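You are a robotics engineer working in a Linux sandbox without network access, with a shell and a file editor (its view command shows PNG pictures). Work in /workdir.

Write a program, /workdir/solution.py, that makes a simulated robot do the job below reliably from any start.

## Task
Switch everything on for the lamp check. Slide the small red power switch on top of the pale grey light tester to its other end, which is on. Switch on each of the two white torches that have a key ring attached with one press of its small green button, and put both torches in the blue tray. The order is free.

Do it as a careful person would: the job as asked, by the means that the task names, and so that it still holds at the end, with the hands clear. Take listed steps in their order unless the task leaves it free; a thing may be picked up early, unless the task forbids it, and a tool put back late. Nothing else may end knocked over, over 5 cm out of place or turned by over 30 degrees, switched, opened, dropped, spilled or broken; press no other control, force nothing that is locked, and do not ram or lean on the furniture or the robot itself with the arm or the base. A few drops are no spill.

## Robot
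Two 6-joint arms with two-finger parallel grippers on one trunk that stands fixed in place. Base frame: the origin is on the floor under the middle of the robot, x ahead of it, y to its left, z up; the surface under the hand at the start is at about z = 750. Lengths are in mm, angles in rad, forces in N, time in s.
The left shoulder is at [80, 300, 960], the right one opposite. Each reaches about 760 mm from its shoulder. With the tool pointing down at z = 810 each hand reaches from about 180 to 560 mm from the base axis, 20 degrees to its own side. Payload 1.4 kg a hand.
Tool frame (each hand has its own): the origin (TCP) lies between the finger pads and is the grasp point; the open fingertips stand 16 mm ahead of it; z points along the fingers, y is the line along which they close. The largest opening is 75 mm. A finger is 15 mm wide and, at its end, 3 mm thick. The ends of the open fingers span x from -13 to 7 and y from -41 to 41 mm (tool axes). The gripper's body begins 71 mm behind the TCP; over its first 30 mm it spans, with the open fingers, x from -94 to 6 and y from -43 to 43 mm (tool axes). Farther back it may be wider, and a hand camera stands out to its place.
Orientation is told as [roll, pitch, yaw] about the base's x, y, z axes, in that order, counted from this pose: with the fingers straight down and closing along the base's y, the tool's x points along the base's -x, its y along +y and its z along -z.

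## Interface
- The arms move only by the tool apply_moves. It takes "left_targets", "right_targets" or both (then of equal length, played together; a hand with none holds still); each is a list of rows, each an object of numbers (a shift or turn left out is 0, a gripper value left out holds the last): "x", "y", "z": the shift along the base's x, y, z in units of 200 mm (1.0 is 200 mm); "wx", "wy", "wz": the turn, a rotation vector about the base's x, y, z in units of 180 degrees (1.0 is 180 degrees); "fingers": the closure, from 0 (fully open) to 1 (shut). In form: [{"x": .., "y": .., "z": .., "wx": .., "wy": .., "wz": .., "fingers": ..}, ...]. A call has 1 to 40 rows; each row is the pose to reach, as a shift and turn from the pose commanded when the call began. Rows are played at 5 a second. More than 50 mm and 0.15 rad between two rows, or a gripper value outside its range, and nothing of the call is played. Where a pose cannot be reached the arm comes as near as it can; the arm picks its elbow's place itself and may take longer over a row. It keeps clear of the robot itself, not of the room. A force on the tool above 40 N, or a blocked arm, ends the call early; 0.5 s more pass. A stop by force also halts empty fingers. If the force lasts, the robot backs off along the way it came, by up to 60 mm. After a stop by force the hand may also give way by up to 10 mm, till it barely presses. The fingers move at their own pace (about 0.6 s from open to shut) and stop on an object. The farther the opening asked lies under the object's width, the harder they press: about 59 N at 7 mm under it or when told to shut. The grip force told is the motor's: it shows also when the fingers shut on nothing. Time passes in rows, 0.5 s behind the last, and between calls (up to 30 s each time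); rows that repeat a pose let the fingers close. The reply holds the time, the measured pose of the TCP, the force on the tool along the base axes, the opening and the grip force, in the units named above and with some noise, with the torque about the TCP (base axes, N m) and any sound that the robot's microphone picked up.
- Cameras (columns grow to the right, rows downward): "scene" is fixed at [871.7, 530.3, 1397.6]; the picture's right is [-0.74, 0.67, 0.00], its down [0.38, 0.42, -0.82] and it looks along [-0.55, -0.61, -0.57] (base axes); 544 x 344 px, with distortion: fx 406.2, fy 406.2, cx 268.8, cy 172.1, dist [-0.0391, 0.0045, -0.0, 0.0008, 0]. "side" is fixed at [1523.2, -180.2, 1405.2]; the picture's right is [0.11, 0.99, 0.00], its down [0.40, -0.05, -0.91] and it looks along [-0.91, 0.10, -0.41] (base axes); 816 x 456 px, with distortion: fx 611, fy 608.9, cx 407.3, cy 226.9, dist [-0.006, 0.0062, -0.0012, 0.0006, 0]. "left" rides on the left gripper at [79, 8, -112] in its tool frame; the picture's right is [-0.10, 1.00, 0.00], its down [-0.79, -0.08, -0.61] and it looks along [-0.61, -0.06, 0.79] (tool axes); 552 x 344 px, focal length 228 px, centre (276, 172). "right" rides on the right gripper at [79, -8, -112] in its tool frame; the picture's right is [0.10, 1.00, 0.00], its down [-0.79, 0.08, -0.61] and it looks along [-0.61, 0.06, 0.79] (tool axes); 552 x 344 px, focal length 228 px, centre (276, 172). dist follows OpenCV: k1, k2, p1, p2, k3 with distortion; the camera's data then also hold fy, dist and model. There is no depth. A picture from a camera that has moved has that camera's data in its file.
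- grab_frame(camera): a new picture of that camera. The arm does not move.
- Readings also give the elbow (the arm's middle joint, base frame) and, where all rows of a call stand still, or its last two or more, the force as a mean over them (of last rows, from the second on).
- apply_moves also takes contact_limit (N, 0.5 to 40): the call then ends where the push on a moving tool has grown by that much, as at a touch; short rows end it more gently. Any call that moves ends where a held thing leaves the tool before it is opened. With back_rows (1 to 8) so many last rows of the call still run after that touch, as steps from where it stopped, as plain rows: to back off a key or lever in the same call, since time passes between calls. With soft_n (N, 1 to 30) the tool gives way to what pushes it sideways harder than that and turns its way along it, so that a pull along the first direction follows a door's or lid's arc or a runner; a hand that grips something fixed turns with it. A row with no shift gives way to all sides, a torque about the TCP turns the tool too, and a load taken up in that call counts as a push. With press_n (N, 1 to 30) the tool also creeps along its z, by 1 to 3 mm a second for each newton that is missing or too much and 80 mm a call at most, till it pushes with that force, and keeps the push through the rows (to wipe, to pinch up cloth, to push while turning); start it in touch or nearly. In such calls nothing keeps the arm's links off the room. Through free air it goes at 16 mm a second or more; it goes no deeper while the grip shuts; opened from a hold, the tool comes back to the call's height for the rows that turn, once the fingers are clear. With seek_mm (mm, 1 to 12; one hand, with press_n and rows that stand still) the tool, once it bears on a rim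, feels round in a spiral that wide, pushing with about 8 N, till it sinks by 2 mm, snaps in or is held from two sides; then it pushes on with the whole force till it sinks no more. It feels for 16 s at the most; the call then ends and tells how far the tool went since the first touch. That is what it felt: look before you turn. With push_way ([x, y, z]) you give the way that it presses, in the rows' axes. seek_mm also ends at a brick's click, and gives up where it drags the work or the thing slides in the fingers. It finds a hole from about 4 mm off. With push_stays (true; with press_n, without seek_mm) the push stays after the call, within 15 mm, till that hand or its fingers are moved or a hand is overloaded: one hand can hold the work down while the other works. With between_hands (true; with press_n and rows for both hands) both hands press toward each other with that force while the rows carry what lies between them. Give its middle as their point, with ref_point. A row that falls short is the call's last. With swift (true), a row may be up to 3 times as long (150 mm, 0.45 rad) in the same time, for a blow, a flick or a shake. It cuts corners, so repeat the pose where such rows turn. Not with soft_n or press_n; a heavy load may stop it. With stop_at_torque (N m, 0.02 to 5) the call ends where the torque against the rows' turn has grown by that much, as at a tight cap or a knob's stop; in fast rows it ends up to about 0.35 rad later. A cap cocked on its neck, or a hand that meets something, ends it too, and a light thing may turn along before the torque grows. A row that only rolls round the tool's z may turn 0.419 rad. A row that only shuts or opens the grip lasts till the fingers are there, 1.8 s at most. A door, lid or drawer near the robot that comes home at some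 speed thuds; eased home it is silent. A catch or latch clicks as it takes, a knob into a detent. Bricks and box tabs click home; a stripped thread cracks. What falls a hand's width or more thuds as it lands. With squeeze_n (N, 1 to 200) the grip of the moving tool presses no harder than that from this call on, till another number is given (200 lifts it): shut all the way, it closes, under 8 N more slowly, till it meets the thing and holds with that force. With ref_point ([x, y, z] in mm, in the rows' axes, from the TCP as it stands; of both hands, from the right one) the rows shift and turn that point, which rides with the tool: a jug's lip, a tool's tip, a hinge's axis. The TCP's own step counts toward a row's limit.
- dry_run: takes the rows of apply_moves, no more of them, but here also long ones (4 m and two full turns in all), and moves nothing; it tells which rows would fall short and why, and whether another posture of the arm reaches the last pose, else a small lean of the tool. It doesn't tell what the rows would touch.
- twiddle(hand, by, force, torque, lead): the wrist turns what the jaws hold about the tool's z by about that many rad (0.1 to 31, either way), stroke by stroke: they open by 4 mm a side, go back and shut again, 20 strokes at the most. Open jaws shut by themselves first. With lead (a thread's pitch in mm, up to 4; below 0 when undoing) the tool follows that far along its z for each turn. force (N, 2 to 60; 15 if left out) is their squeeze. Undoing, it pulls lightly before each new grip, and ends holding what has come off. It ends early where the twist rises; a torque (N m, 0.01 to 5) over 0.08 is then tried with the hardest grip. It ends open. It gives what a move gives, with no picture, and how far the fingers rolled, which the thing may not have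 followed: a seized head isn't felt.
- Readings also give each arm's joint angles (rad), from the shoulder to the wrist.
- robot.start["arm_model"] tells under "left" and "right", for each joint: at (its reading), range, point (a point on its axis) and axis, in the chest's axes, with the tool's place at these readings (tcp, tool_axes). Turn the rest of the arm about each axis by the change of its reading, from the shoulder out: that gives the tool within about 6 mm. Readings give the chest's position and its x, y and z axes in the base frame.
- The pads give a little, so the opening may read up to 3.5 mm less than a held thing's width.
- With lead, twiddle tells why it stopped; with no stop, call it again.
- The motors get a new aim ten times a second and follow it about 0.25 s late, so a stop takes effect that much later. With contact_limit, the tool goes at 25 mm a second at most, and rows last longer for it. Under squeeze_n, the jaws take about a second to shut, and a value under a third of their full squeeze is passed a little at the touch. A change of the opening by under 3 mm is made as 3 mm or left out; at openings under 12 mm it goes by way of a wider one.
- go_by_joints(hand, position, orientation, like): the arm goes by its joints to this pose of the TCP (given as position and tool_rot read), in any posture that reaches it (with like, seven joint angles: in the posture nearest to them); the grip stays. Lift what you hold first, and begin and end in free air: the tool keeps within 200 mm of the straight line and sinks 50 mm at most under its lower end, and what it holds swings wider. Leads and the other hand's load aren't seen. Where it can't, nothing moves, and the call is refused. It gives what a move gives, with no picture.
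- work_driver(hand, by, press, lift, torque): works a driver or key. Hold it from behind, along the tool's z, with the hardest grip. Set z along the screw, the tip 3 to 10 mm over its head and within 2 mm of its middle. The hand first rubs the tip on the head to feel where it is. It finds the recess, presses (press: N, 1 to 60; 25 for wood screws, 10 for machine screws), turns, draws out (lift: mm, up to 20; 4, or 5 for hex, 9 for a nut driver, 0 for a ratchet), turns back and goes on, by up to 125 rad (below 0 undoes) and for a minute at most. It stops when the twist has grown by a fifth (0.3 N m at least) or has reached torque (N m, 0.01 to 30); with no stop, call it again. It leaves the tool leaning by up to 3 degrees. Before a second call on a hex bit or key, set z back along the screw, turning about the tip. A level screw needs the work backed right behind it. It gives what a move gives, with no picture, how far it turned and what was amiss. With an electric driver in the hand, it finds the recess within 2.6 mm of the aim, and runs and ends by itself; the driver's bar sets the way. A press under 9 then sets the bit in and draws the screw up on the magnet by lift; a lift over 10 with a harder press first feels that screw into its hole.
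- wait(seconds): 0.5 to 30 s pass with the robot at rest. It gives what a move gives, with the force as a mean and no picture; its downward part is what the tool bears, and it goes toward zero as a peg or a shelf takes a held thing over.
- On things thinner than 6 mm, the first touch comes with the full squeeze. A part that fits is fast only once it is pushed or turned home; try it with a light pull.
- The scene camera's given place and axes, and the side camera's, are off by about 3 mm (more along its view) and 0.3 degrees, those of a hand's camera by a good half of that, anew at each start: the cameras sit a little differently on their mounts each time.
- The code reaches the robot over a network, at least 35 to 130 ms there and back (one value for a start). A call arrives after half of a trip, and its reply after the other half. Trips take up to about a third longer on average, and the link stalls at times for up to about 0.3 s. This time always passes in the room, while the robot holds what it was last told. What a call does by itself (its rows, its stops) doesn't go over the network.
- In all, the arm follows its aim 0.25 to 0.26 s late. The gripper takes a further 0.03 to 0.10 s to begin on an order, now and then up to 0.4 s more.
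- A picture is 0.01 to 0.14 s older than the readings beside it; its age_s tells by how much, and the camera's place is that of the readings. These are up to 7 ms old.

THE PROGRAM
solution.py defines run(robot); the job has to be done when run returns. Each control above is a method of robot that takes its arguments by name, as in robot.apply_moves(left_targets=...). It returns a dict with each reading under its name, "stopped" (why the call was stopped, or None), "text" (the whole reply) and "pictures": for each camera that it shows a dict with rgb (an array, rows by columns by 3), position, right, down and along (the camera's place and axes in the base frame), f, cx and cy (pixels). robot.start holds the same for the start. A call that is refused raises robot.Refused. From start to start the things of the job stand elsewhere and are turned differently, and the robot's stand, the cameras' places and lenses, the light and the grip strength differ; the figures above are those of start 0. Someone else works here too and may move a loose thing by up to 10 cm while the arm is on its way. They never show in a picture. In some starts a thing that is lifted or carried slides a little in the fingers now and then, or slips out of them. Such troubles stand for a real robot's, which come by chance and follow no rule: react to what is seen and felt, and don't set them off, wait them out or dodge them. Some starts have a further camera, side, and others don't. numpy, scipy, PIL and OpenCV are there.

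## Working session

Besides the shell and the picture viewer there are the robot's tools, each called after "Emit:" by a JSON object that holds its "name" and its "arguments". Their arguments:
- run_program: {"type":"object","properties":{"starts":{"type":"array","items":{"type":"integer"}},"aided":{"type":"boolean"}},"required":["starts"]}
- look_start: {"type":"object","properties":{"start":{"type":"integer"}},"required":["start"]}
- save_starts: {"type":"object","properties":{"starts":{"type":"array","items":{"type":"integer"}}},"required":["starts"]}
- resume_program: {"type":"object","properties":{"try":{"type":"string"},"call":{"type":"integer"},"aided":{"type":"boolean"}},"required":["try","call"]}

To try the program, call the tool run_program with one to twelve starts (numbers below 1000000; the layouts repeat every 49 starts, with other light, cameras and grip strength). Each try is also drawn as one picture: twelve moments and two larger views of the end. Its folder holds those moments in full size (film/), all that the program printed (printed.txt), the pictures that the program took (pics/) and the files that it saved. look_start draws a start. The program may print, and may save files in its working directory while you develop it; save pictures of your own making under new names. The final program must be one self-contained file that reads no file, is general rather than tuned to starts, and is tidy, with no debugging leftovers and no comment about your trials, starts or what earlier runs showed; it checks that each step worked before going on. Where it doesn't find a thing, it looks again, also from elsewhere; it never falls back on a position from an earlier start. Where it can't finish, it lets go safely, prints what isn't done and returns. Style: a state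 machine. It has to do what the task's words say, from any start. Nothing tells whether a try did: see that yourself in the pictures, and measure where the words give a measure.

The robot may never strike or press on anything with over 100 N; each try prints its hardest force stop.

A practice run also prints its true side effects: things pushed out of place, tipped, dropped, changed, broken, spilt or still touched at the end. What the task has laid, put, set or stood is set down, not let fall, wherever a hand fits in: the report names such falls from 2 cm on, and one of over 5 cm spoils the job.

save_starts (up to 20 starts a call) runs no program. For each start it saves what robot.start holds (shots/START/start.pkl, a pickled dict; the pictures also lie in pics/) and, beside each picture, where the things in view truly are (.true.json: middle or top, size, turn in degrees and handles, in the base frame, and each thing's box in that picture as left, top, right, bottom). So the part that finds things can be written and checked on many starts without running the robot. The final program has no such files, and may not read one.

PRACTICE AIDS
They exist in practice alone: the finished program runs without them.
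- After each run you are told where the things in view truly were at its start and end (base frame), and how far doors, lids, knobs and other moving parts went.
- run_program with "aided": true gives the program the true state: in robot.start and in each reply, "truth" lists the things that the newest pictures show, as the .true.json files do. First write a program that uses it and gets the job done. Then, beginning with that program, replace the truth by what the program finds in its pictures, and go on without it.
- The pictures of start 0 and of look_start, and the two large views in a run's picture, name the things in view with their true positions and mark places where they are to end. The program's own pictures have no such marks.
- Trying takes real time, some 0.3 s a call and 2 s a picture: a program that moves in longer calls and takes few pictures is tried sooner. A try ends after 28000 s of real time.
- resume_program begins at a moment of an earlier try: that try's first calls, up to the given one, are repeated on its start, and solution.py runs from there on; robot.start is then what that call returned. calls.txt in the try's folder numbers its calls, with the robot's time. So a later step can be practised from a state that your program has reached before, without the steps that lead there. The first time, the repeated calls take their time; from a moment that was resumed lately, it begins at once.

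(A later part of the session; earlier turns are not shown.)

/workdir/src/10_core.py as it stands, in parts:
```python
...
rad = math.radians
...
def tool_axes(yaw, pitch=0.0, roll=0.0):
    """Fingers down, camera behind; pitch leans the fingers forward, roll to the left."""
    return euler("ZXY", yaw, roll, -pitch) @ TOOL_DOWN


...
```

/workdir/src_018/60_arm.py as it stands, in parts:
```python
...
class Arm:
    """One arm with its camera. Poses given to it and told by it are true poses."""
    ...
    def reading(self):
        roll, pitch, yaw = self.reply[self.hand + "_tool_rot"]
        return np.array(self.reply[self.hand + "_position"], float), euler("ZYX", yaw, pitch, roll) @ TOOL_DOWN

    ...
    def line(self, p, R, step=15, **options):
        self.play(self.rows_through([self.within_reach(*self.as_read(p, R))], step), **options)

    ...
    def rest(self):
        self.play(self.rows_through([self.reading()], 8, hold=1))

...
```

```bash
cd /workdir && cat src/30_hand.py src/40_things.py
```

```text
# ---------------------------------------------------------------- the gripper in its own camera

FULL_OPENING = 75.0
# Edges of a finger as the hand camera sees them: tool x, distance outward from the pad, tool z.
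FINGER_INNER = np.array([[4.4, -0.1, 14.7], [-5.1, 0.0, 15.0], [-12.6, 0.3, 7.7], [-20.1, 0.5, -0.3],
                         [-27.1, 0.8, -9.6], [-33.1, 1.2, -16.3]])
FINGER_OUTER = np.array([[5.4, 4.0, 11.7], [4.4, 5.5, 7.7], [3.9, 6.8, 2.7], [3.9, 7.7, -2.3],
                         [5.2, 7.8, -9.0], [7.4, 9.4, -19.9], [7.9, 12.0, -27.3], [8.5, 15.7, -37.8]])
FINGER_ROOT = np.array([[9.0, 24.0, -55.0], [9.0, 0.0, -55.0], [-50.0, 2.0, -45.0], [-50.0, 24.0, -55.0]])


def finger(edge, sign, opening):
    return (edge + [0, opening / 2, 0]) * [1, sign, 1]


class Mount:
    """Where a hand's camera sits in the tool frame, refined from the fingers' outline."""

    SHIFTS = np.arange(-12, 12.01, 0.25)

    def __init__(self, hand):
        s = SIDE[hand]
        self.nominal = np.array([79.0, 8.0 * s, -112.0])
        self.c = self.nominal
        axes = [[-0.0975 * s, 0.9952, 0], [-0.7869, -0.077 * s, -0.6122], [-0.6093, -0.0597 * s, 0.7907]]
        self.R = Rotation.from_matrix(np.array(axes).T).as_matrix()
        self.evidence = []

    def learn(self, view):
        """Takes in a picture with the fingers fully open."""
        view = view.placed(self.nominal, self.R)
        points, normals = [], []
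        for sign in (-1, 1):
            for edge, outward in ((FINGER_INNER, -sign), (FINGER_OUTER, sign)):
                corners = finger(edge, sign, FULL_OPENING)
                for a, b in zip(corners, corners[1:]):
                    du, dv = view.project(b) - view.project(a)
                    points += [a + (b - a) * t for t in (0.125, 0.375, 0.625, 0.875)]
                    normals += [np.array([dv, -du]) * np.sign(dv) * outward / math.hypot(du, dv)] * 4
        points, normals = np.array(points), np.array(normals)
        uv = view.project(points)
        colours = sample(blur(np.sqrt(view.rgb.astype(np.float32)), 0.7),
                         uv[:, None] + normals[:, None] * self.SHIFTS[:, None])
        step = np.linalg.norm(np.roll(colours, -3, 1) - np.roll(colours, 3, 1), axis=2)
        step[:, :3] = step[:, -3:] = 0
        edge = np.maximum(step - np.maximum.reduce([np.roll(step, k, 1) for k in (12, 16, 20)]), 0)
        self.evidence.append(edge / (edge.max(1, keepdims=True) + 0.5))
        edge, rows = np.mean(self.evidence, 0), np.arange(len(points))
        J = np.stack([((view.placed(self.nominal + e, self.R).project(points) - uv) * normals).sum(1)
                      for e in np.eye(3)])
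        best = np.zeros(3)
        for span, pitch in ((5.0, 0.5), (0.8, 0.1)):
            line = np.arange(-span, span + 0.01, pitch)
            trials = best + np.stack(np.meshgrid(line, line, line), -1).reshape(-1, 3)
            k = np.clip((trials @ J - self.SHIFTS[0]) / 0.25, 0, len(self.SHIFTS) - 1.01)
            i = k.astype(int)
            score = (edge[rows, i] * (i + 1 - k) + edge[rows, i + 1] * (k - i)).mean(1)
            best = trials[np.argmax(score - 0.0005 * (trials ** 2).sum(1))]
        self.c = self.nominal + best

    def view(self, picture, p, R, opening):
        """The picture as taken from the tool pose (p, R)."""
        view = View(picture).placed(self.c, self.R)
        hidden = np.zeros(view.hidden.shape, np.uint8)
        for sign in (-1, 1):
            corners = view.project(finger(np.vstack([FINGER_INNER, FINGER_OUTER, FINGER_ROOT]), sign, opening))
            cv2.fillConvexPoly(hidden, cv2.convexHull(corners.round().astype(np.int32)), 1)
        body = [[x, y, z] for x, z in ((5, -58), (-40, -100)) for y in (-opening / 2 - 24, opening / 2 + 24)]
        cv2.fillConvexPoly(hidden, cv2.convexHull(view.project(body).round().astype(np.int32)), 1)
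        view.hidden = grow(hidden, 2)
        return view.placed(p + R @ self.c, R @ self.R)

    def tool_pose(self, view):
        R = view.R @ self.R.T
        return view.c - R @ self.c, R


# ---------------------------------------------------------------- the things and how they look

def paleness(view):
    light = view.rgb.min(2).astype(np.float32)
    uv = view.project(WORK_AREA)
    bench = sample(light, uv)[view.shows(uv)]
    dark = np.clip(np.percentile(bench, 20), 40, 75) if len(bench) else 55
    return np.clip((np.sqrt(light / dark) - 1.05) / 0.85, 0, 1) * np.clip(1.3 - 1.6 * blueness(view), 0, 1)


def blueness(view):
    r, g, b = np.moveaxis(view.rgb.astype(np.float32), -1, 0)
    return np.clip((b - (r + g) / 2 - 20) / 55, 0, 1)


def redness(view):
    r, g, b = np.moveaxis(view.rgb.astype(np.float32), -1, 0)
    return np.clip((r - np.maximum(g, b) - 10) / 100, 0, 1)


def silhouette(rings_uv, shape):
    mask = np.zeros(shape, np.uint8)
    for pair in zip(rings_uv, rings_uv[1:]):
        cv2.fillConvexPoly(mask, cv2.convexHull((np.vstack(pair) * 16).astype(np.int32)), 1, shift=4)
    return mask


def rectangle(x0, x1, half_width, z, corner=1.0):
    """Eighty points round a level rectangle with rounded corners."""
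    points = []
    corners = [(x1 - corner, half_width - corner), (x0 + corner, half_width - corner),
               (x0 + corner, corner - half_width), (x1 - corner, corner - half_width)]
    for i, (a, b) in enumerate(zip(corners, corners[1:] + corners[:1])):
        angles = (i + np.r_[0.33, 0.67, np.ones(18)]) * math.pi / 2
        middles = np.vstack([a, a, np.linspace(a, b, 18)])
        points.append(np.c_[middles, np.full(20, z)] + corner * heading(angles))
    return np.vstack(points)


class Shape:
    """A solid given by a row of cross-sections, and the colour in which it stands out."""

    def __init__(self, rings, colour, coarse=np.s_[:, ::2]):
        self.rings, self.colour = np.array(rings), colour
        self.coarse = self.rings[coarse]
        self.radius = norm(self.rings[..., :2]).max()
        self.middle = (self.rings[..., 2].min() + self.rings[..., 2].max()) / 2

    def search(self, view, near, radius):
        """Poses near a point at which the silhouette matches the picture, best first."""
        step, half = self.radius / 22, 44
        n = half + math.ceil(radius / step)
        middle = near + self.middle * UP
        grid = plane_grid(near[0] - n * step, near[1] - n * step, 2 * n + 1, 2 * n + 1, step, middle[2])
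        uv = view.project(grid)
        image = np.where(view.shows(uv), sample(view.feature(self.colour), uv), 0.4).astype(np.float32)
        ray = middle - view.c
        found = []
        for yaw in np.radians(np.arange(0, 360, 10)):
            rays = Thing(self, near, yaw).place(self.coarse) - view.c
            flat = rays * (ray[2] / np.minimum(rays[..., 2:], -1)) - ray
            inside = silhouette(flat[..., 1::-1] / step + half, (2 * half + 1,) * 2) > 0
            rim = grow(inside, 4) & ~inside
            template = inside / max(inside.sum(), 1) - rim / max(rim.sum(), 1)
            _, best, _, (j, i) = cv2.minMaxLoc(cv2.matchTemplate(image, template.astype(np.float32), cv2.TM_CCORR))
            found.append((best, Thing(self, grid[i + half, j + half] - self.middle * UP, yaw)))
        return [thing for score, thing in sorted(found, key=lambda item: -item[0]) if score > 0.15]

    def match(self, view, near, radius):
        """The best fitting pose near a point, and the best one facing the other way."""
        found = self.search(view, near, radius)
        reverse = [t for t in found if abs(wrap(t.yaw - found[0].yaw)) > 2 and norm(t.p - found[0].p) < 20]
        return sorted((t.track([view]) for t in found[:1] + reverse[:1]), key=lambda t: -t.fit)


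class Thing:
    """A shape at a place on a level surface; `fit` is the share of its outline last confirmed."""

    def __init__(self, shape, p, yaw, fit=0.0):
        self.shape, self.p, self.yaw, self.fit = shape, np.array(p, float), yaw, fit

    def place(self, points):
        return np.asarray(points, float) @ rot_z(self.yaw).T + self.p

    def local(self, points):
        return (points - self.p) @ rot_z(self.yaw)

    def shifted(self, d):
        return Thing(self.shape, self.p + [d[0], d[1], 0], self.yaw + d[2] / self.shape.radius)

    def outline(self, view):
        """The shape's points that lie on its outline in this view, and the outline's normals."""
        uv = view.project(self.place(self.shape.rings))
        scale = min(4.0, 700 / np.ptp(uv, axis=(0, 1)).max())
        fine = scale * (uv - uv.min((0, 1))) + 12
        mask = silhouette(fine, (int(fine[..., 1].max()) + 12, int(fine[..., 0].max()) + 12))
        u, v = np.moveaxis(fine.round().astype(int), -1, 0)
        on = cv2.distanceTransform(mask, cv2.DIST_L2, 5)[v, u] < 1.5
        dv, du = np.gradient(blur(mask, 5))
        normals = -np.stack([du[v, u], dv[v, u]], -1)[on]
        return self.shape.rings[on], normals / (norm(normals)[:, None] + 1e-9)

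    def edges(self, view, search):
        """Outline points with an edge near them, their normals, the edges, and how many were sought."""
        if view.shows(view.project(self.place(self.shape.coarse))).mean() < 0.25:
            return np.zeros((0, 3)), np.zeros((0, 2)), np.zeros((0, 2)), 0
        points, normals = self.outline(view)
        uv = view.project(self.place(points))
        t = np.arange(-search - 0.75, search + 0.76, 0.25)
        profile = sample(view.feature(self.shape.colour), uv[:, None] + normals[:, None] * t[:, None])
        drop = profile[:, :-6] - profile[:, 6:]
        k = drop.argmax(1)
        edges = uv + normals * t[3:-3][k][:, None]
        visible = view.shows(uv, 3)
        found = visible & view.shows(edges) & (drop.max(1) > 0.06) & (k > 0) & (k < drop.shape[1] - 1)
        return points[found], normals[found], edges[found], max(visible.sum(), 0.6 * len(points))

    def track(self, views, searches=(7, 4, 2)):
        """The pose nearby at which the outline fits the pictures."""
        thing = self
        for search in searches:
            seen = [(view, *thing.edges(view, search)) for view in views]
            if sum(len(item[1]) for item in seen) < 15:
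                return Thing(self.shape, self.p, self.yaw)

            def misses(d):
                return np.concatenate([dot(view.project(thing.shifted(d).place(points)) - edges, normals)
                                       for view, points, normals, edges, _ in seen])

            best = least_squares(lambda d: np.r_[misses(d), 0.05 * d], np.zeros(3),
                                 loss="cauchy", f_scale=search / 4).x
            share = (np.abs(misses(best)) < 1.2).sum() / sum(item[4] for item in seen)
            thing = thing.shifted(best)
        thing.fit = share
        return thing

    def contrast(self, view):
        """How well the silhouette stands out in a view, and how much that view counts."""
        uv = view.project(self.place(self.shape.coarse))
        if view.shows(uv).mean() < 0.3:
            return 0.0, 0.0
        inside = silhouette(uv, view.hidden.shape) > 0
        rim = grow(inside, max(2, round(math.sqrt(inside.sum()) / 8))) & ~inside & ~view.hidden
        image = view.feature(self.shape.colour)
        inside &= ~view.hidden
        if not inside.any() or not rim.any():
            return 0.0, 0.0
        return image[inside].mean() - image[rim].mean(), view.shows(uv).mean() ** 2 / view.pixel_size(self.p)


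def torch_shape(side):
    """A torch lying flat, head at +x, with its button on the right (side 1) or on the left (-1)."""
    sections = np.array([  # x, left, right, half height, thickest at
        [-31.5, 3.2, -1.2, 3.7, 0.8], [-30, 8.5, -7.1, 5.5, 0.7], [-27, 12.4, -10.9, 8.1, 0.6],
        [-23, 15.1, -13.7, 10.4, 0.7], [-18, 16.3, -15.5, 12.7, 2.2], [-12, 16.4, -16.4, 14.2, 3.3],
        [-6, 16.4, -16.3, 14.4, 3.4], [0, 16.0, -15.4, 13.4, 3.3], [4, 15.4, -14.1, 11.1, 3.1],
        [8, 13.0, -12.7, 8.3, 3.1], [11, 12.7, -8.8, 10.7, 2.6], [14, 13.7, -9.8, 11.6, 2.4],
        [18, 14.7, -10.7, 12.5, 2.3], [24, 15.0, -11.0, 13.0, 2.3], [31.5, 15.2, -11.2, 13.2, 2.3]])
    xs, t = np.linspace(-31.5, 31.5, 43), np.linspace(0, 2 * math.pi, 48, endpoint=False)
    left, right, half, thickest = [np.interp(xs, sections[:, 0], column)[:, None] for column in sections.T[1:]]
    y = thickest + np.where(np.cos(t) > 0, left - thickest, thickest - right) * np.cos(t)
    rings = np.stack([xs[:, None] + 0 * y, y, half * np.sin(t)], -1) @ euler("YX", rad(-2.5), rad(-10)).T
    return Shape(rings * [1, side, 1] + TORCH_AXIS * UP, paleness, np.s_[::3, ::3])


WORK_AREA = plane_grid(300, -360, 36, 72, 10, BENCH_Z)
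TORCH_AXIS = 12.2
TORCH = {side: torch_shape(side) for side in (1, -1)}
HOUSING_TOP = 62.0
TESTER = Shape([rectangle(-115, 115, 45, 0), rectangle(-115, 115, 45, 8),
                rectangle(39, 113.5, 44, 8), rectangle(39, 113.5, 44, 35), rectangle(39, 113.5, 44, HOUSING_TOP)], paleness)
SLIDER = Shape([rectangle(-4, 4, 5.5, z)[::2] for z in (1.3, 4.8, 8.3)], redness)
SLIDER_OFF, SLIDER_TRAVEL = np.array([57.0, -29.0, HOUSING_TOP]), 10.0
TRAY_FLOOR = np.array([86.0, 66.0, 4.0])
TRAY = Shape([rectangle(-89, 89, 69, 0, 8), rectangle(-95, 95, 75, 37, 10), rectangle(-98, 98, 78, 40, 12)], blueness)


def ring_evidence(torch, view):
    """How clearly a picture shows a key ring lying at the torch's tail (0 to 1)."""
    x, y = combinations(np.arange(-64, -24, 1.25), np.arange(-32, 32, 1.25))
    centres = np.stack([x, y, np.full_like(x, 1.5)], -1)[np.hypot(x + 31, y) < 32][:, None]
    ways = heading(np.linspace(0, 2 * math.pi, 24, endpoint=False))
    blue = blur(np.sqrt(view.rgb[..., 2].astype(np.float32)), 0.5)
    inner, wire, outer = [view.project(torch.place(centres + r * ways)) for r in (6.5, 11, 15.5)]
    ridge = sample(blue, wire) - np.maximum(sample(blue, inner), sample(blue, outer))
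    body = grow(silhouette(view.project(torch.place(torch.shape.coarse)), blue.shape), 1).astype(np.float32)
    seen = view.shows(wire) & (sample(body, wire) + sample(body, outer) < 0.5)
    return ((np.clip(ridge, -1, 1) * seen).sum(1) / np.maximum(seen.sum(1), 17)).max()


def slot_evidence(torch, view):
    """Above 0 if the dark slot, and with it the button, is on the torch's right."""
    light = view.rgb[..., 1].astype(np.float32)
    right, left = [sample(light, view.project(torch.place(plane_grid(-16, y, 13, 5, 1, 24)))).mean() for y in (-8, 4)]
    return (left - right) / (left + right)


def find(shape, views, most):
    """Poses at which the views together show the shape, each with a `score`, best first."""
    step = shape.radius / 8
    grid = plane_grid(150, -620, round(660 / step), round(1240 / step), step, BENCH_Z + shape.middle)
    total, weight = 0.0, 1e-6
    for view in views:
        uv = view.project(grid)
        share = view.shows(uv) / view.pixel_size(grid)
        total, weight = total + share * sample(view.feature(shape.colour), uv), weight + share
    blobs = blur(total / weight, 2.5) - blur(total / weight, 7)
    reach = np.minimum(*[norm((grid - shoulder(hand))[..., :2]) for hand in SIDE])
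    peaks = (blobs == cv2.dilate(blobs, np.ones((7, 7)))) & (blobs > 0.08) & (reach < 750)
    found = []
    for seed in grid[peaks][np.argsort(-blobs[peaks])][:most]:
        around = seed + 0.8 * shape.radius * heading(np.arange(12) * math.pi / 6)
        ranked = sorted(views, key=lambda v: -v.shows(v.project(around)).mean() ** 3 / v.pixel_size(seed))
        for view in ranked[:3]:
            for thing in shape.match(view, seed - shape.middle * UP, 0.6 * shape.radius):
                contrasts, weights = np.array([thing.contrast(v) for v in views]).T
                thing.score = thing.fit * (contrasts @ weights) / (weights.sum() + 1e-9)
                found.append(thing)
    return sorted(found, key=lambda thing: -thing.score)


def relocate(thing, view, radius=0):
    """The thing's pose in a new picture, sought within a radius if it has moved; None if it is not there.

    A picture taken at a flat angle, or with the thing partly hidden, can only confirm a pose.
    """
    ray = thing.p + thing.shape.middle * UP - view.c
    shown = view.shows(view.project(thing.place(thing.shape.coarse))).mean()
    if not radius and (-ray[2] < 0.55 * norm(ray) or shown < 0.7):
        return thing if shown < 0.5 or thing.contrast(view)[0] > 0.08 else None
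    pose = thing.track([view])
    if radius and (pose.fit < 0.7 or pose.contrast(view)[0] < 0.4):
        pose = max([pose] + thing.shape.match(view, thing.p, radius), key=lambda t: t.fit * t.contrast(view)[0])
    return pose if pose.fit > 0.45 and pose.contrast(view)[0] > 0.2 else None


def find_slider(tester, view):
    """The red slider on a tester and how far it is from its off end, or None."""
    found = SLIDER.search(view, tester.place(SLIDER_OFF + [SLIDER_TRAVEL / 2, 0, 0]), 16)
    slider = found and Thing(SLIDER, found[0].p, tester.yaw).track([view], (3, 2))
    if not slider or slider.contrast(view)[0] < 0.25:
        return None
    slider.yaw, slider.travel = tester.yaw, (tester.local(slider.p) - SLIDER_OFF)[0]
    return slider


def find_tester(views):
    for tester in find(TESTER, views, 4)[:6]:
        tester = tester.track(views, (9, 6, 4, 2))
        if tester.fit > 0.35 and any(find_slider(tester, view) for view in views):
            return tester
    return None


def find_tray(views):
    found = find(TRAY, views, 4)
    return found[0].track(views, (4, 2)) if found and found[0].score > 0.48 else None


def in_tray(torch, tray):
    return tray is not None and (np.abs(tray.local(torch.p)[:2]) < TRAY_FLOOR[:2] - 5).all()


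def find_torches(views, tray, known):
    """Up to two torches with a key ring. One in the tray, or near where one was known, may hide its ring."""
    torches = []
    for torch in find(TORCH[1], views, 24):
        if len(torches) == 2 or torch.score < 0.28:
            break
        if any(norm(torch.p - other.p) < 28 for other in torches):
            continue
        ring = max([ring_evidence(torch, view) for view in views if view.pixel_size(torch.p) < 2.4], default=0)
        expected = any(norm(torch.p - other.pose.p) < 130 for other in known)
        print('      cand', torch.p.round(0), round(math.degrees(wrap(torch.yaw))), round(torch.score, 2), round(ring, 2), expected) #DEV
        if in_tray(torch, tray):
            torch.p[2] += TRAY_FLOOR[2]
            torches.append(torch)
        elif (ring > 0.45 and torch.score + ring > 1.05) or (expected and torch.score > 0.5):
            torches.append(torch)
    return torches
```

```bash
cd /workdir && cat src/50_terrain.py dev/main.py mk.sh tools/sub.py tools/vw.py tools/res.sh; ls tools runs | head -100
```

```text
# ---------------------------------------------------------------- what stands in the way

def gripper_points(opening):
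    """Points all over the fingers, and a little under the gripper's body and its camera, in the tool frame."""
    front = polyline(np.vstack([FINGER_INNER, [[-55, 1.5, -40], [-97, 2, -58]]]), 6)
    back = polyline(np.vstack([FINGER_OUTER, [[9, 24, -55]]]), 6)
    thickness = np.interp(-front[:, 2], [-15, -8, 9, 38, 55], [3, 5.5, 8, 16, 24])
    edges = np.vstack([front, front + np.outer(thickness, [0, 1, 0]), back, back * [1, 0, 1]])
    half = max(opening / 2 + 24, 45)
    plate = combinations(np.linspace(-97, 8, 10), np.linspace(-half, half, 10), [-55.0])
    camera = combinations([20, 35, 50, 65, 78, 91, 104], [-22, -11, 0, 11, 22], [-100.0])
    return np.vstack([finger(edges, 1, opening), finger(edges, -1, opening),
                      np.stack(plate, -1), np.stack(camera, -1)])


class Terrain:
    """The height of the bench and of what stands on it, as a map."""

    STEP = 3.0
    GRID = plane_grid(60, -660, 270, 440, STEP, BENCH_Z)

    def __init__(self, heights):
        self.heights = np.array(heights, np.float32)
        self.widened = {}

    def cells(self, points):
        index = (np.asarray(points)[..., :2] - self.GRID[0, 0, :2]) / self.STEP
        return np.clip(index.round().astype(np.int32), 0, np.array(self.heights.shape, np.int32) - 1)

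    def set_level(self, points, height=None):
        """Puts the area that the points span at this height; by default a little over the highest of them."""
        height = points[..., 2].max() + 5 if height is None else height
        cells = np.ascontiguousarray(self.cells(points).reshape(-1, 2)[:, ::-1])
        cv2.fillConvexPoly(self.heights, cv2.convexHull(cells), float(height))

    def at(self, values, points):
        return values[tuple(np.moveaxis(self.cells(points), -1, 0))]

    def clearance(self, p, R, points, margin):
        """For tool poses, the least height of the points over anything within margin of them."""
        if margin not in self.widened:
            size = 2 * round(margin / self.STEP) + 1
            self.widened[margin] = cv2.dilate(self.heights, cv2.getStructuringElement(cv2.MORPH_ELLIPSE, (size, size)))
        placed = p[..., None, :] + points @ np.swapaxes(R, -1, -2)
        return (placed[..., 2] - self.at(self.widened[margin], placed)).min(-1)



class Scene:
    """What a survey found: the things of the job, the loose clutter and the bench's extent."""

    def __init__(self, views, bench, known=()):
        views = [view for view in views if view]
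        self.tester, self.tray = find_tester(views), find_tray(views)
        self.torches = [Torch(pose) for pose in find_torches(views, self.tray, known)]
        self.inherit(known)
        grid = Terrain.GRID + 4 * UP
        least = np.full(grid.shape[:2], 2.0)
        for view in views:
            uv = view.project(grid)
            least = np.where(view.shows(uv), np.minimum(least, sample(view.feature(paleness), uv)), least)
        self.clutter = Terrain(np.where(grow((least > 0.35) & (least < 2), 1), BENCH_Z + 18, BENCH_Z))
        for torch in self.torches:
            self.clutter.set_level(torch.pose.place(rectangle(-34, 34, 18, 0)), BENCH_Z)
        for thing in filter(None, (self.tester, self.tray)):
            self.clutter.set_level(thing.place(thing.shape.rings * 1.03), BENCH_Z)
        ink = (bench.total / (bench.weight + 1e-6))[::2, ::2]
        self.printed = blur(ink * ink, 5) > 0.04 ** 2

    def inherit(self, known):
        """Carries over what was known of each torch from the nearest one of an earlier survey."""
        pairs = sorted(((new, old) for new in self.torches for old in known),
                       key=lambda pair: norm(pair[0].pose.p - pair[1].pose.p))
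        while pairs:
            new, old = pairs[0]
            new.lit, new.strokes = old.lit, old.strokes
            pairs = [pair for pair in pairs if pair[0] is not new and pair[1] is not old]

    def masked(self, view):
        """The view without the pixels that the tester's housing covers."""
        view = copy.copy(view)
        housing = self.tester.place(TESTER.rings[2:]) if self.tester else np.zeros((0, 0, 3))
        ahead = housing[(housing - view.c) @ view.R[:, 2] > 15]
        if len(ahead) > 2:
            view.hidden = view.hidden | grow(silhouette([view.project(ahead)] * 2, view.hidden.shape), 2)
        return view

    def move_tray(self, tray):
        """Takes in the tray's new pose, with the torches in it, and tells how far its rim has moved."""
        old, self.tray = self.tray, tray
        tray.yaw = old.yaw + wrap(2 * (tray.yaw - old.yaw)) / 2
        for torch in self.torches:
            if in_tray(torch.pose, old):
                torch.pose = Thing(torch.pose.shape, tray.place(old.local(torch.pose.p)),
                                   torch.pose.yaw + tray.yaw - old.yaw)
        return norm(tray.place(TRAY.coarse) - old.place(TRAY.coarse)).max()

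    def terrain(self, without=None, clutter=True):
        terrain = Terrain(self.clutter.heights if clutter else Terrain.GRID[..., 2])
        if self.tray:
            terrain.set_level(self.tray.place(TRAY.rings))
            x, y, z = TRAY_FLOOR
            terrain.set_level(self.tray.place(rectangle(2 - x, x - 2, y - 2, 0)), BENCH_Z + z)
        for torch in self.torches:
            if torch is not without:
                terrain.set_level(torch.pose.place(torch.pose.shape.coarse))
        if self.tester and without is not self.tester:
            terrain.set_level(self.tester.place(TESTER.rings[:2]), BENCH_Z + 18)
            terrain.set_level(self.tester.place(TESTER.rings[2:]))
            terrain.set_level(self.tester.place(SLIDER.rings + SLIDER_OFF))
        return terrain

    def stations(self, torch):
        """Spots (x, y, z, yaw) on the free bench where a torch may be laid, and the room round each."""
        terrain = self.terrain(without=torch)
        free = self.printed & (terrain.heights <= BENCH_Z)
        room = Terrain.STEP * cv2.distanceTransform(free.astype(np.uint8), cv2.DIST_L2, 5)
        spots = np.stack(combinations(np.arange(250, 600, 25), np.arange(-300, 301, 25), [BENCH_Z], SPOT_YAWS), -1)
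        room = terrain.at(room, spots)
        return spots[room > 42], room[room > 42]

    def slots(self):
        """Spots in the two halves of the tray, and how far each leaves the ring from the walls."""
        x, y, z, yaw = combinations([-46, -36, 36, 46], [-22, 0, 22], [TRAY_FLOOR[2]], SPOT_YAWS)
        middles = np.stack([x, y, z], -1)
        room = (TRAY_FLOOR - np.abs(middles - 50 * heading(yaw)))[:, :2].min(1)
        return np.c_[self.tray.place(middles), yaw + self.tray.yaw], room


class Torch:
    def __init__(self, pose):
        self.pose, self.side, self.lit, self.strokes = pose, 1, False, 0

    def turn_over(self):
        self.side = -self.side
        self.pose = Thing(TORCH[self.side], self.pose.p, self.pose.yaw)

    def spot(self):
        return np.r_[self.pose.p, self.pose.yaw]


SPOT_YAWS = np.radians(np.arange(0, 360, 15))



import os,pickle,sys,traceback
np.set_printoptions(suppress=True,linewidth=170,legacy='1.25')
class Logged:
    def __init__(s,r): s.r=r; s.start=r.start; s.Refused=r.Refused; s.log=[('start',{},r.start)]; s.notes=[]
    def note(s,n,vs): s.notes.append((n,len(s.log)-1,[{k:x for k,x in v.__dict__.items() if k!='features'} for v in vs]))
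    def __getattr__(s,n):
        def f(**k):
            o=getattr(s.r,n)(**k); s.log.append((n,k,o))
            x=[l for l in o.get('text','').split('\n') if not l.startswith(('time','left_','right_','chest','taken','left joints allow','right joints allow'))]
            if x: print('   >>',len(s.log)-1,n,x)
            return o
        return f
_look=Arm.look
def look(self):
    v=_look(self); self.robot.note(self.hand,[v]); self.robot.notes[-1][2][0].update(opening=self.opening(),tool=self.pose(),mount=self.mount.c); return v
Arm.look=look
def run(robot):
    r=Logged(robot); so=sys.stdout; sys.stdout=open('dbg.txt','w')
    print(os.getcwd())
    try:
        Job(r).run()
    except Exception:
        traceback.print_exc(file=sys.stdout); traceback.print_exc(file=so,limit=-2)
    finally:
        sys.stdout.close(); sys.stdout=so
        pickle.dump(r.notes,open('notes.pkl','wb'))
        pickle.dump([(n,k,{a:b for a,b in o.items() if a!='pictures'}) for n,k,o in r.log],open('log.pkl','wb'))
        print(*[l.strip()[:150] for l in open('dbg.txt') if l.startswith(('Trouble','Not done','Done'))],sep='\n')
#!/bin/sh
# dev build: sources with their #DEV lines, plus logging
cat /workdir/src/*.py /workdir/dev/main.py > /workdir/solution.py && python -c "exec(open('/workdir/solution.py').read())"
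def sub(f,a,b,n=1):
    f='/workdir/src/'+f if '/' not in f else f
    s=open(f).read(); assert s.count(a)>=1,(f,a); open(f,'w').write(s.replace(a,b) if n==0 else s.replace(a,b,n))
def between(f,a,b,new):
    f='/workdir/src/'+f if '/' not in f else f
    s=open(f).read(); i=s.index(a); j=s.index(b,i) if b else len(s); open(f,'w').write(s[:i]+new+s[j:])
import pickle,sys,glob
sys.path.insert(0,'/workdir/tools')
for f in sorted(glob.glob('/workdir/src/*.py')): exec(compile(open(f).read(),f,'exec'))
from mont import *
np.set_printoptions(suppress=True,linewidth=170)
def views(run):
    out={}
    for k,d in pickle.load(open(f'/workdir/runs/{run}/views.pkl','rb')).items():
        if isinstance(d,dict):
            v=View.__new__(View); v.__dict__.update(d); v.features={}; out[k]=v
        else: out[k]=d
    return out
def notes(run):
    out=[]
    for n,i,vs in pickle.load(open(f'/workdir/runs/{run}/notes.pkl','rb')):
        L=[]
        for d in vs:
            v=View.__new__(View); v.__dict__.update(d); v.features={}; L.append(v)
        out.append((n,i,L))
    return out
def crop(v,P,half=25,z=8,draw=()):
    u=v.project(P).round().astype(int); x0,y0=u[0]-half,u[1]-half
    im=cv2.warpAffine(v.rgb,np.array([[z,0,-x0*z+(z-1)/2],[0,z,-y0*z+(z-1)/2]],float),(2*half*z,2*half*z),flags=cv2.INTER_CUBIC)
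    for pts,col in draw:
        for q in v.project(np.asarray(pts).reshape(-1,3)):
            cv2.circle(im,(int((q[0]-x0)*z+(z-1)/2),int((q[1]-y0)*z+(z-1)/2)),1,col,-1)
    return im
#!/bin/sh
# condensed logs of a batch
for d in /workdir/runs/$1_start*; do echo "== $d"; grep -E "$2" $d/dbg.txt | cut -c1-170; done
runs:
003_start1
004_start5
005_start5
006_start28
007_start5
008_start1
008_start10
008_start19
008_start5
009_start19
009_start25
009_start27
009_start29
010_start25
010_start29
011_start13
011_start20
011_start24
012_start13
012_start20
013_start0
013_start11
013_start12
013_start17
013_start2
013_start21
013_start23
013_start27
013_start3
013_start8
014_start8
015_start8
016_start0
016_start11
016_start2
016_start7
017_start1
017_start11
017_start14
017_start17
017_start21
017_start27
017_start3
017_start4
018_start10
018_start12
018_start13
018_start15
018_start16
018_start17
018_start18
018_start19
018_start20
018_start5
018_start6
018_start9
019_start22
019_start23
019_start24
019_start25
019_start26
019_start28
019_start29
019_start343002
019_start49006
019_start4917
019_start735000
019_start98009
020_start28

tools:
crop.py
geo.py
lst.py
map.pkl
mont.py
offs.py
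offstat.py
orbit.pkl
reg.py
res.sh
sub.py
tr.py
trays.py
vw.py
zoom.py
```

```bash
cd /workdir && cut -c1-260 runs/019_start28/dbg.txt | sed -n 1,140p
```

```text
/workdir/runs/019_start28
chart scene 2 (array([3.8, 4.3, 5.9]), array([-0.21, -0.22, -0.14]))
chart side 2 (array([-3.9, -1.2,  1. ]), array([ 0.13, -0.01, -0.32]))
      cand [514.  29. 750.] 88 0.68 1.0 False
      cand [389.  -4. 750.] -103 0.66 0.93 False
[0] survey
      cand [390.  -3. 750.] -103 0.71 1.0 True
      cand [515.  30. 750.] 88 0.68 1.0 True
    [(array([490.1, 199.9, 750. ]), -0.3), (array([ 492.8, -180.9,  750. ]), -101.5), (array([390. ,  -3.4, 750. ]), -103.1), (array([515. ,  29.8, 750. ]), 87.8)] [False, False]
[32] choose
[32] slide
   tester [489.2 199.8 750. ] -0.1 0.99 (array([546.9, 171.1, 812. ]), 0.8, 1.0) True 16
   tester [489.  199.6 750. ] -0.0 0.87 (array([547., 171., 812.]), 0.9, 1.0) True 21
   tester [488.4 199.7 750. ] -0.2 0.77 (array([547.1, 171. , 812. ]), 1.8, 1.0) True 25
   miss [-0.4 -2.2  0. ] [-0.1  0.  -0.4]
   bear [ -0.  -0. -17.] [-1.8  0.6 -3. ] [0.2 0.3 0. ] lead [-49.  13. -58.] [-1.2, 0.1, 15.1] 10.8
   bear [  5.  -0. -17.] [ 1.2  1.9 -2.6] [ 0.3 -0.2  0.3] lead [-15.  10. -51.] [-3.8, 0.9, 15.1] 10.8
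   gone 3.0 1.9
   bear [  5.  -0. -17.] [-0.7  2.2 -2.6] [ 0.3 -0.   0.3] lead [-13.   9. -52.] [-9.4, 2.3, 14.5] 10.8
   gone 4.1 2.7
   bear [  6.5  -0.  -17. ] [-0.1  2.1 -2.4] [ 0.4 -0.2  0.3] lead [ -2.   9. -49.] [-7.6, -0.1, 14.5] 10.8
   gone 5.8 4.4
   bear [  6.5  -0.  -17. ] [-0.3  2.2 -2.6] [ 0.4 -0.1  0.4] lead [ -2.   9. -49.] [-9.2, 1.4, 14.9] 10.8
   gone 7.3 5.5
   bear [  8.  -0. -17.] [ 0.5  2.4 -2.3] [ 0.4 -0.3  0.4] lead [  8.   8. -46.] [-8.8, 0.8, 14.8] 10.8
   gone 9.6 7.8
   bear [  8.  -0. -17.] [ 0.   2.3 -2.4] [ 0.4 -0.2  0.4] lead [  8.   8. -46.] [-10.1, 1.2, 15.2] 10.8
   gone 11.4 9.6
   bear [  8.  -0. -17.] [-0.4  2.3 -2.4] [ 0.4 -0.2  0.4] lead [  9.   8. -47.] [-11.2, 1.2, 15.1] 10.8
   gone 12.8 10.7
   bear [ 4.  -0.  -8.5] [-1.   1.7 -1.1] [0.4 0.1 0.4] lead [  6.   3. -23.] [-11.4, 2.1, 6.3] 10.8
   bear [ 2.5 -0.   0. ] [-0.7  1.6  0.9] [ 0.3 -0.   0.3] lead [18. -2.  6.] [3.7, -1.4, -0.6] 10.8
   tester [489.1 199.6 750. ] -0.2 0.94 (array([556.7, 170.8, 812. ]), 10.7, 1.0) True 42
[79] choose
   plan press left [8. 0. 8.] ease 0.3
   sight [389.9  -4.  750. ] -103.1 fit 0.97 contrast 0.84 ring 1.0 slot 0.37 glow 1.18 True 44
[84] press
   sight [389.8  -3.8 750. ] -103.0 fit 0.95 contrast 0.8 ring 1.0 slot 0.42 glow 1.13 True 49
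   sight [389.8  -3.6 750. ] -103.1 fit 0.95 contrast 0.79 ring 1.0 slot 0.39 glow 1.33 True 56
   miss [ 0.  -0.7 -0.3] [0.1 0.1 0.2]
   >> 57 apply_moves ['heard: click']
   pressed 29.0 7.3
   sight [389.2  -3.1 750. ] -105.0 fit 0.95 contrast 0.79 ring 0.86 slot 0.37 glow 2.73 True 59
[104] choose
   plan pick right [180.   0.  10.] ease 0.3
   sight [389.1  -3.1 750. ] -105.0 fit 1.0 contrast 0.83 ring 1.0 slot 0.42 glow 1.04 True 64
[116] pick
   sight [389.2  -3.1 750. ] -104.9 fit 0.95 contrast 0.77 ring 1.0 slot 0.33 glow 1.09 True 69
   sight [389.1  -2.9 750. ] -104.8 fit 0.98 contrast 0.69 ring 1.0 slot 0.16 glow 1.22 True 76
   miss [ 0.8 -0.1 -1.8] [-0.1  0.1 -0.2]
   gripped 31.1 17.1
   gauge [0.1 0.  0. ] 0.1 0.95 True 78
[132] carry
   to [ 499.9 -145.6  754. ] 124 0.95
   tray (array([ 492.2, -180.5,  750. ]), -101.6, 0.91, array([0.86, 0.46])) [ 503. -146.  868.] True 81
   gauge [0.  0.1 0. ] -0.0 1.0 True 83
[143] set_down
   lowered [0.1 1.  1.4] 31.1
   sight [ 500.2 -145.7  754. ] 122.4 fit 0.92 contrast 0.8 ring 0.03 slot 0.29 glow 1.15 True 96
[159] choose
   plan pick right [-0.  0. 33.] ease 0.3
   sight [514.7  29.4 750. ] 87.2 fit 0.93 contrast 0.79 ring 0.99 slot 0.33 glow 0.99 True 100
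[168] pick
   sight [514.7  29.4 750. ] 87.2 fit 0.93 contrast 0.63 ring 0.91 slot 0.31 glow 1.06 True 105
   sight [514.7  29.4 750. ] 87.2 fit 0.93 contrast 0.32 ring 0.96 slot 0.33 glow 1.05 True 112
   miss [-1.5  1.4 -1.3] [-0.1  0.2 -0.1]
   gripped 31.1 17.4
   gauge [0. 0. 0.] 0.0 0.93 True 114
[183] carry
   to [350. -25. 750.] 0 0.24
   >> 115 apply_moves ["right hand out of reach, approached as far as the arm can: row 20 (row 20: the arm would meet the robot's body; short by 7.0 mm and 0.052 rad)"]
   gauge [0. 0. 0.] 0.0 0.0 True 117
[190] set_down
   >> 127 apply_moves ["right hand out of reach, approached as far as the arm can: row 4 (row 4: the arm can't take that pose from this posture; short by 4.0 mm and 0.035 rad)"]
   lowered [127.7 117.7   3.1] 31.1
   >> 129 apply_moves ["right hand out of reach, approached as far as the arm can: row 1 (row 1: the arm can't take that pose from this posture; short by 3.0 mm and 0.052 rad)"]
Trouble: the torch is not where it was
[210] recover
[213] survey
      cand [479. 102. 750.] 22 0.72 0.42 False
      cand [ 502. -145.  750.] 123 0.6 0.13 True
      cand [479. 103. 750.] 21 0.58 0.43 False
      cand [479. 103. 750.] 21 0.51 0.4 False
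      cand [776. 178. 750.] 176 0.29 0.15 False
      cand [479. 102. 750.] 22 0.72 0.53 False
      cand [ 503. -144.  750.] 122 0.6 0.33 True
    [(array([489.9, 199.6, 750. ]), -0.1), (array([ 492.9, -181. ,  750. ]), 78.6), (array([479. , 101.9, 750. ]), 21.7), (array([ 503. , -144.5,  754. ]), 121.5)] [False, True]
[272] choose
   plan press left [8. 0. 8.] ease 0.3
   sight [478.7 102.3 750. ] 21.3 fit 0.99 contrast 0.79 ring 0.65 slot 0.4 glow 1.01 True 168
[283] press
   sight [478.6 102.2 750. ] 21.6 fit 1.0 contrast 0.66 ring 0.69 slot 0.42 glow 1.0 True 172
   sight [478.6 102.2 750. ] 21.5 fit 0.91 contrast 0.56 ring 0.51 slot 0.39 glow 1.05 True 179
   miss [-1.7  0.6 -2.7] [-0.   0.   0.2]
   sight [478.6 102.2 750. ] 21.4 fit 0.85 contrast 0.56 ring 0.59 slot 0.37 glow 1.04 True 186
   miss [-1.4  0.6 -2.3] [0.  0.1 0.1]
   sight [478.5 102.2 750. ] 21.5 fit 0.88 contrast 0.56 ring 0.61 slot 0.38 glow 1.06 True 193
   miss [-0.2 -0.1  0.4] [ 0.   0.  -0.1]
   >> 194 apply_moves ['heard: click']
   pressed 29.7 5.0
   sight [477.2 103.3 750. ] 20.1 fit 0.9 contrast 0.55 ring 0.52 slot 0.38 glow 2.45 True 196
[316] choose
   plan pick right [-0.  0. 27.] ease 0.3
   sight [477.5 103.5 750. ] 20.2 fit 0.94 contrast 0.67 ring 0.39 slot 0.31 glow 1.03 True 201
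[327] pick
   sight [477.5 103.5 750. ] 20.2 fit 0.94 contrast 0.41 ring 0.22 slot 0.3 glow 1.59 True 206
   sight [477.5 103.5 750. ] 20.2 fit 0.94 contrast 0.45 ring 0.29 slot 0.37 glow 1.38 True 213
   miss [-10.2  -1.3  -0.8] [-2.7  4.8  1.8]
   sight [477.5 103.5 750. ] 20.2 fit 0.94 contrast 0.45 ring 0.29 slot 0.35 glow 1.41 True 220
   miss [-10.2  -1.4  -0.8] [-2.6  4.4  1.8]
   sight [477.5 103.5 750. ] 20.2 fit 0.94 contrast 0.44 ring 0.22 slot 0.35 glow 1.44 True 227
   miss [-10.3  -1.5  -1.1] [-2.   4.2  1.6]
   sight [477.5 103.5 750. ] 20.2 fit 0.94 contrast 0.44 ring 0.22 slot 0.36 glow 1.45 True 234
   miss [-10.   -1.3  -0.8] [-2.5  4.2  2. ]
   sight [477.5 103.5 750. ] 20.2 fit 0.94 contrast 0.44 ring 0.21 slot 0.35 glow 1.46 True 241
   miss [-10.1  -1.3  -0.8] [-2.5  3.9  1.7]
Trouble: the hand did not get into its place
[372] recover
[374] survey
      cand [478. 103. 750.] 21 0.71 0.48 True
      cand [ 502. -145.  750.] 122 0.6 0.1 True
    [(array([490.1, 199.6, 750. ]), -0.1), (array([ 493. , -180.6,  750. ]), -101.6), (array([477.8, 103.2, 750. ]), 20.6), (array([ 502. , -145.1,  754. ]), 122.3)] [True, True]
[398] choose
   plan pick right [-0.  0. 27.] ease 0.3
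   sight [477.5 103.5 750. ] 20.0 fit 0.96 contrast 0.67 ring 0.43 slot 0.3 glow 1.02 True 260
[410] pick
   sight [477.5 103.5 750. ] 20.0 fit 0.96 contrast 0.41 ring 0.15 slot 0.29 glow 1.69 True 265
   sight [477.5 103.5 750. ] 20.0 fit 0.96 contrast 0.43 ring 0.2 slot 0.36 glow 1.42 True 272
   miss [-9.3 -0.1 -1.3] [-1.7  4.5  2. ]
   sight [477.5 103.5 750. ] 20.0 fit 0.96 contrast 0.44 ring 0.24 slot 0.36 glow 1.43 True 279
   miss [-9.1 -0.  -1.2] [-1.9  4.5  2.1]
   sight [477.5 103.5 750. ] 20.0 fit 0.96 contrast 0.44 ring 0.25 slot 0.36 glow 1.46 True 286
   miss [-9.2  0.1 -1. ] [-2.2  4.1  1.9]
   sight [477.5 103.5 750. ] 20.0 fit 0.96 contrast 0.44 ring 0.26 slot 0.36 glow 1.47 True 293
   miss [-9.1  0.2 -0.9] [-2.3  4.3  1.8]
   sight [477.5 103.5 750. ] 20.0 fit 0.96 contrast 0.44 ring 0.26 slot 0.36 glow 1.48 True 300
   miss [-9.1  0.1 -1.1] [-1.8  4.2  1.7]
Trouble: the hand did not get into its place
[454] recover
[457] survey
```

```bash
cd /workdir && grep -h -E ">>" runs/01[789]_*/dbg.txt | sed -E 's/[0-9.-]+/N/g' | cut -c1-250 | sort | uniq -c | sort -rn | head -30; cat tools/offstat.py tools/offs.py tools/trays.py
```

```text
     57    >> N apply_moves ['heard: click']
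      2    >> N apply_moves ["right hand out of reach, approached as far as the arm can: row N (row N: the arm can't take that pose from this posture; short by N mm and N rad)"]
      1    >> N apply_moves ['heard: click', 'stopped in row N (left hand): the held thing left the tool; the commanded pose is now the measured one']
      1    >> N apply_moves ["right hand out of reach, approached as far as the arm can: row N (row N: the arm would meet the robot's body; short by N mm and N rad)"]
import sys
exec(open('/workdir/tools/vw.py').read())
D=[]
for d in sorted(glob.glob('/workdir/runs/01[789]_start*')):
    run=d.split('/')[-1]
    N=notes(run); L=pickle.load(open(d+'/log.pkl','rb'))
    last={h:L[0][2] for h in SIDE}; R_={}
    for i,x in enumerate(L):
        for h in SIDE:
            if h+'_targets' in x[1]: last[h]=x[2]
        R_[i]=dict(last)
    rows=[]
    for n,i,vs in N:
        if n=='survey': continue
        o=R_[i][n]; r,p_,y=o[n+'_tool_rot']; R=euler('ZYX',y,p_,r)@TOOL_DOWN; p=np.array(o[n+'_position']); v=vs[0]
        rows.append(dict(run=run,i=i,hand=n,ok=v.located,p=p,R=R,tp=v.tool[0],tR=v.tool[1],s=v.tool[0]-p,t=np.degrees(to_rotvec(v.tool[1]@R.T))))
    D+=rows
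    ok=[r for r in rows if r['ok']]
    j=[max(norm(a['s']-b['s']) for a,b in zip(x,x[1:])) for x in ([r for r in ok if r['hand']==h] for h in SIDE)]
    jt=[max(norm(a['t']-b['t']) for a,b in zip(x,x[1:])) for x in ([r for r in ok if r['hand']==h] for h in SIDE)]
    print(run,len(rows),'unloc',[r['i'] for r in rows if not r['ok']],'shift',round(max(norm(r['s']) for r in ok)),'z',np.round([min(r['s'][2] for r in ok),max(r['s'][2] for r in ok)]),'twist',round(max(norm(r['t']) for r in ok),1),'jump',round(max(j)),round(max(jt),1))
pickle.dump(D,open('/workdir/v/offs.pkl','wb'))
import sys
exec(open('/workdir/tools/vw.py').read())
run=sys.argv[1]; a=int(sys.argv[2]); b=int(sys.argv[3])
N=notes(run); L=pickle.load(open(f'/workdir/runs/{run}/log.pkl','rb'))
for n,i,vs in N:
    if n=='survey' or not a<=i<=b: continue
    o=[x[2] for x in L[:i] if n+'_position' in x[2] and (x[0]=='start' or n+'_targets' in x[1])][-1]
    r,p_,y=o[n+'_tool_rot']; R=euler('ZYX',y,p_,r)@TOOL_DOWN; p=np.array(o[n+'_position'])
    v=vs[0]
    print(i,n,int(v.located),'read',p.round(),'shift',(v.tool[0]-p).round(1),'twist',np.degrees(to_rotvec(v.tool[1]@R.T)).round(1),'q',inverse(n,p,R).round(2))
import sys,glob
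exec(open('/workdir/tools/vw.py').read())
ims=[]
for d in sorted(glob.glob(f'/workdir/runs/{sys.argv[1]}_start*')):
    import pickle
    N=pickle.load(open(d+'/notes.pkl','rb'))
    n=[x for x in N if x[0]=='survey'][-1]
    vs=[]
    for s in n[2]:
        v=View.__new__(View); v.__dict__.update(s); v.features={}; vs.append(v)
    tray=find_tray(vs)
    v=max(vs,key=lambda v:tray.contrast(v)[1])
    g=tray.place(plane_grid(-105,-85,300,243,0.7,4))
    im=sample(v.rgb,v.project(g))
    im=np.ascontiguousarray(im); cv2.putText(im,d.split('start')[1],(3,14),0,0.5,(255,255,0),1); ims.append(im)
while len(ims)%6: ims.append(ims[0]*0)
cv2.imwrite('/workdir/v/trays.png',np.vstack([np.hstack(ims[i:i+6]) for i in range(0,len(ims),6)])[...,::-1])
```

```bash
cd /workdir && cat src/10_core.py src/20_bench.py src/30_hand.py src/40_things.py src/50_terrain.py src/60_arm.py > solution.py && cat >> solution.py <<'EOF'

def run(robot):
    np.set_printoptions(suppress=True, precision=1, linewidth=170)
    arm = Arm(robot, "right", None)
    def show(tag):
        print(tag, arm.reply["time"], arm.reading()[0], np.degrees(arm.reply["right_tool_rot"]), 'aim', arm.aim[0],
              [l for l in arm.reply["text"].split("\n") if not l.startswith(("time", "left", "right_", "chest", "right joints"))])
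    arm.line(np.array([400., -60, 900]), tool_axes(rad(30), rad(20)), step=25); show('a')
    for i in range(2):
        arm.rest(); show('rest')
    arm.line(np.array([270., -40, 900]), tool_axes(rad(10), rad(33)), step=25); show('b')
    arm.aim = arm.reading()
    for i in range(3):
        arm.rest(); show('rest')
    try:
        arm.reply = robot.go_by_joints(hand="right", position=arm.reply["right_position"], orientation=arm.reply["right_tool_rot"])
        arm.aim = arm.reading(); show('gbj')
    except robot.Refused as e:
        print('refused', e)
    for i in range(3):
        arm.rest(); show('rest')
    p, R = arm.reading()
    arm.line(p + [60, 0, 0], R); show('c')
    for i in range(3):
        arm.rest(); show('rest')
    try:
        want = arm.reading()
        arm.reply = robot.go_by_joints(hand="right", position=arm.reply["right_position"], orientation=arm.reply["right_tool_rot"])
        arm.aim = want; show('gbj')
    except robot.Refused as e:
        print('refused', e)
    for i in range(3):
        arm.rest(); show('rest')
EOF
```

```text
(no output)
```

Emit:
{"name": "run_program", "arguments": {"starts": [28]}}

```text
start 28: the program ran to its end; ended at 22 s after 19 calls; force stops 0; side effects: none; picture: runs/021_start28/film.png
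truly, at the start (base frame, mm): tester power slider middle [547.0, 171.0, 817.0], slid to 0.0 (shut 0.0, open 10.0); torch middle [389.0, -4.0, 762.0], turned -103.0 degrees; blue parts tray middle [493.0, -180.0, 770.0], turned 168.0 degrees; torch middle [515.0, 30.0, 762.0], turned 88.0 degrees; light tester middle [490.0, 200.0, 781.0], turned -90.0 degrees; press lever middle [639.0, 462.0, 1002.0], turned to -0.0 degrees (shut 0.0, open 100.0); press ram middle [690.0, 420.0, 910.0], slid to -0.0 (shut 0.0, open 52.0); mating upper half middle [670.0, 88.0, 757.0], turned 41.0 degrees; screw jar middle [560.0, 610.0, 780.0], turned 90.0 degrees; torch middle [640.0, 570.0, 762.0], turned 159.0 degrees; light module middle [681.0, -70.0, 755.0], turned -96.0 degrees; hair tie middle [767.0, -412.0, 811.0], turned 90.0 degrees; steel parts dish middle [400.0, 670.0, 767.0], turned 90.0 degrees; light module middle [720.0, -109.0, 755.0], turned -80.0 degrees; tuck box lid middle [770.0, -420.0, 804.0], turned to -0.0 degrees (shut 0.0, open 150.0); lower shell middle [685.0, 49.0, 757.0], turned 71.0 degrees
truly, at the end (base frame, mm): tester power slider middle [547.0, 171.0, 817.0], slid to 0.0 (shut 0.0, open 10.0); torch middle [389.0, -4.0, 762.0], turned -103.0 degrees; blue parts tray middle [493.0, -180.0, 770.0], turned 168.0 degrees; torch middle [515.0, 30.0, 762.0], turned 88.0 degrees; light tester middle [490.0, 200.0, 781.0], turned -90.0 degrees; press lever middle [639.0, 462.0, 1002.0], turned to -0.0 degrees (shut 0.0, open 100.0); press ram middle [690.0, 420.0, 910.0], slid to -0.0 (shut 0.0, open 52.0); mating upper half middle [670.0, 88.0, 757.0], turned 41.0 degrees; screw jar middle [560.0, 610.0, 780.0], turned 90.0 degrees; light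 module middle [681.0, -70.0, 755.0], turned -96.0 degrees; torch middle [640.0, 570.0, 762.0], turned 159.0 degrees; light module middle [684.0, -11.0, 757.0], turned -131.0 degrees; steel parts dish middle [400.0, 670.0, 767.0], turned 90.0 degrees; lower shell middle [685.0, 49.0, 757.0], turned 71.0 degrees; light module middle [716.0, -27.0, 757.0], turned -106.0 degrees; light module middle [723.0, -55.0, 757.0], turned 59.0 degrees
truly, parts that move: tester power slider slides from 0 (shut) to 10 (open) mm: 0 at the start, 0 to 0 on the way, 0 at the end; press lever turns from 0 (shut) to 100 (open) degrees: -0 at the start, -0 to -0 on the way, -0 at the end; press ram slides from 0 (shut) to 52 (open) mm: -0 at the start, -0 to -0 on the way, -0 at the end; tuck box lid turns from 0 (shut) to 150 (open) degrees: -0 at the start, -0 to -0 on the way, -0 at the end; screwdriver direction slider slides from 0 (shut) to 7 (open) mm: 0 at the start, 0 to 0 on the way, 0 at the end
a 3.0 [397.7 -62.  902.1] [  0.3 -19.8  29.9] aim [400. -60. 900.] []
rest 3.9 [397.7 -62.3 902.3] [  0.3 -19.8  29.8] aim [397.7 -62.  902.1] []
rest 4.9 [397.7 -62.3 902.2] [  0.3 -19.8  29.8] aim [397.7 -62.3 902.3] []
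b 7.0 [270.6 -39.  899.8] [  0.  -32.6  10.2] aim [270. -40. 900.] []
rest 8.0 [270.5 -39.  899.7] [  0.  -32.6  10.2] aim [270.6 -39.  899.8] []
rest 8.9 [270.4 -39.4 900. ] [  0.  -32.6  10.2] aim [270.5 -39.  899.7] []
rest 9.9 [270.3 -39.5 900. ] [  0.  -32.6  10.2] aim [270.4 -39.4 900. ] []
gbj 10.7 [270.6 -39.4 899.9] [  0.  -32.6  10.2] aim [270.6 -39.4 899.9] []
rest 11.6 [270.6 -39.4 899.9] [  0.  -32.6  10.2] aim [270.6 -39.4 899.9] []
rest 12.6 [270.6 -39.4 899.9] [  0.  -32.6  10.2] aim [270.6 -39.4 899.9] []
rest 13.5 [270.5 -39.4 899.9] [  0.  -32.6  10.2] aim [270.6 -39.4 899.9] []
c 15.3 [327.4 -41.6 899.7] [ -0.3 -32.6  10.1] aim [330.5 -39.4 899.9] []
rest 16.2 [326.2 -40.7 899.8] [ -0.3 -32.6  10.3] aim [327.4 -41.6 899.7] []
rest 17.2 [326.1 -40.5 899.7] [ -0.3 -32.6  10.2] aim [326.2 -40.7 899.8] []
rest 18.1 [326.  -40.5 899.7] [ -0.3 -32.6  10.2] aim [326.1 -40.5 899.7] []
gbj 18.9 [326.2 -40.6 899.7] [ -0.3 -32.6  10.2] aim [326.  -40.5 899.7] []
rest 19.9 [326.2 -40.6 899.7] [ -0.3 -32.6  10.2] aim [326.2 -40.6 899.7] []
rest 20.8 [326.2 -40.6 899.7] [ -0.3 -32.6  10.2] aim [326.2 -40.6 899.7] []
rest 21.8 [326.2 -40.6 899.7] [ -0.3 -32.6  10.2] aim [326.2 -40.6 899.7] []
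```

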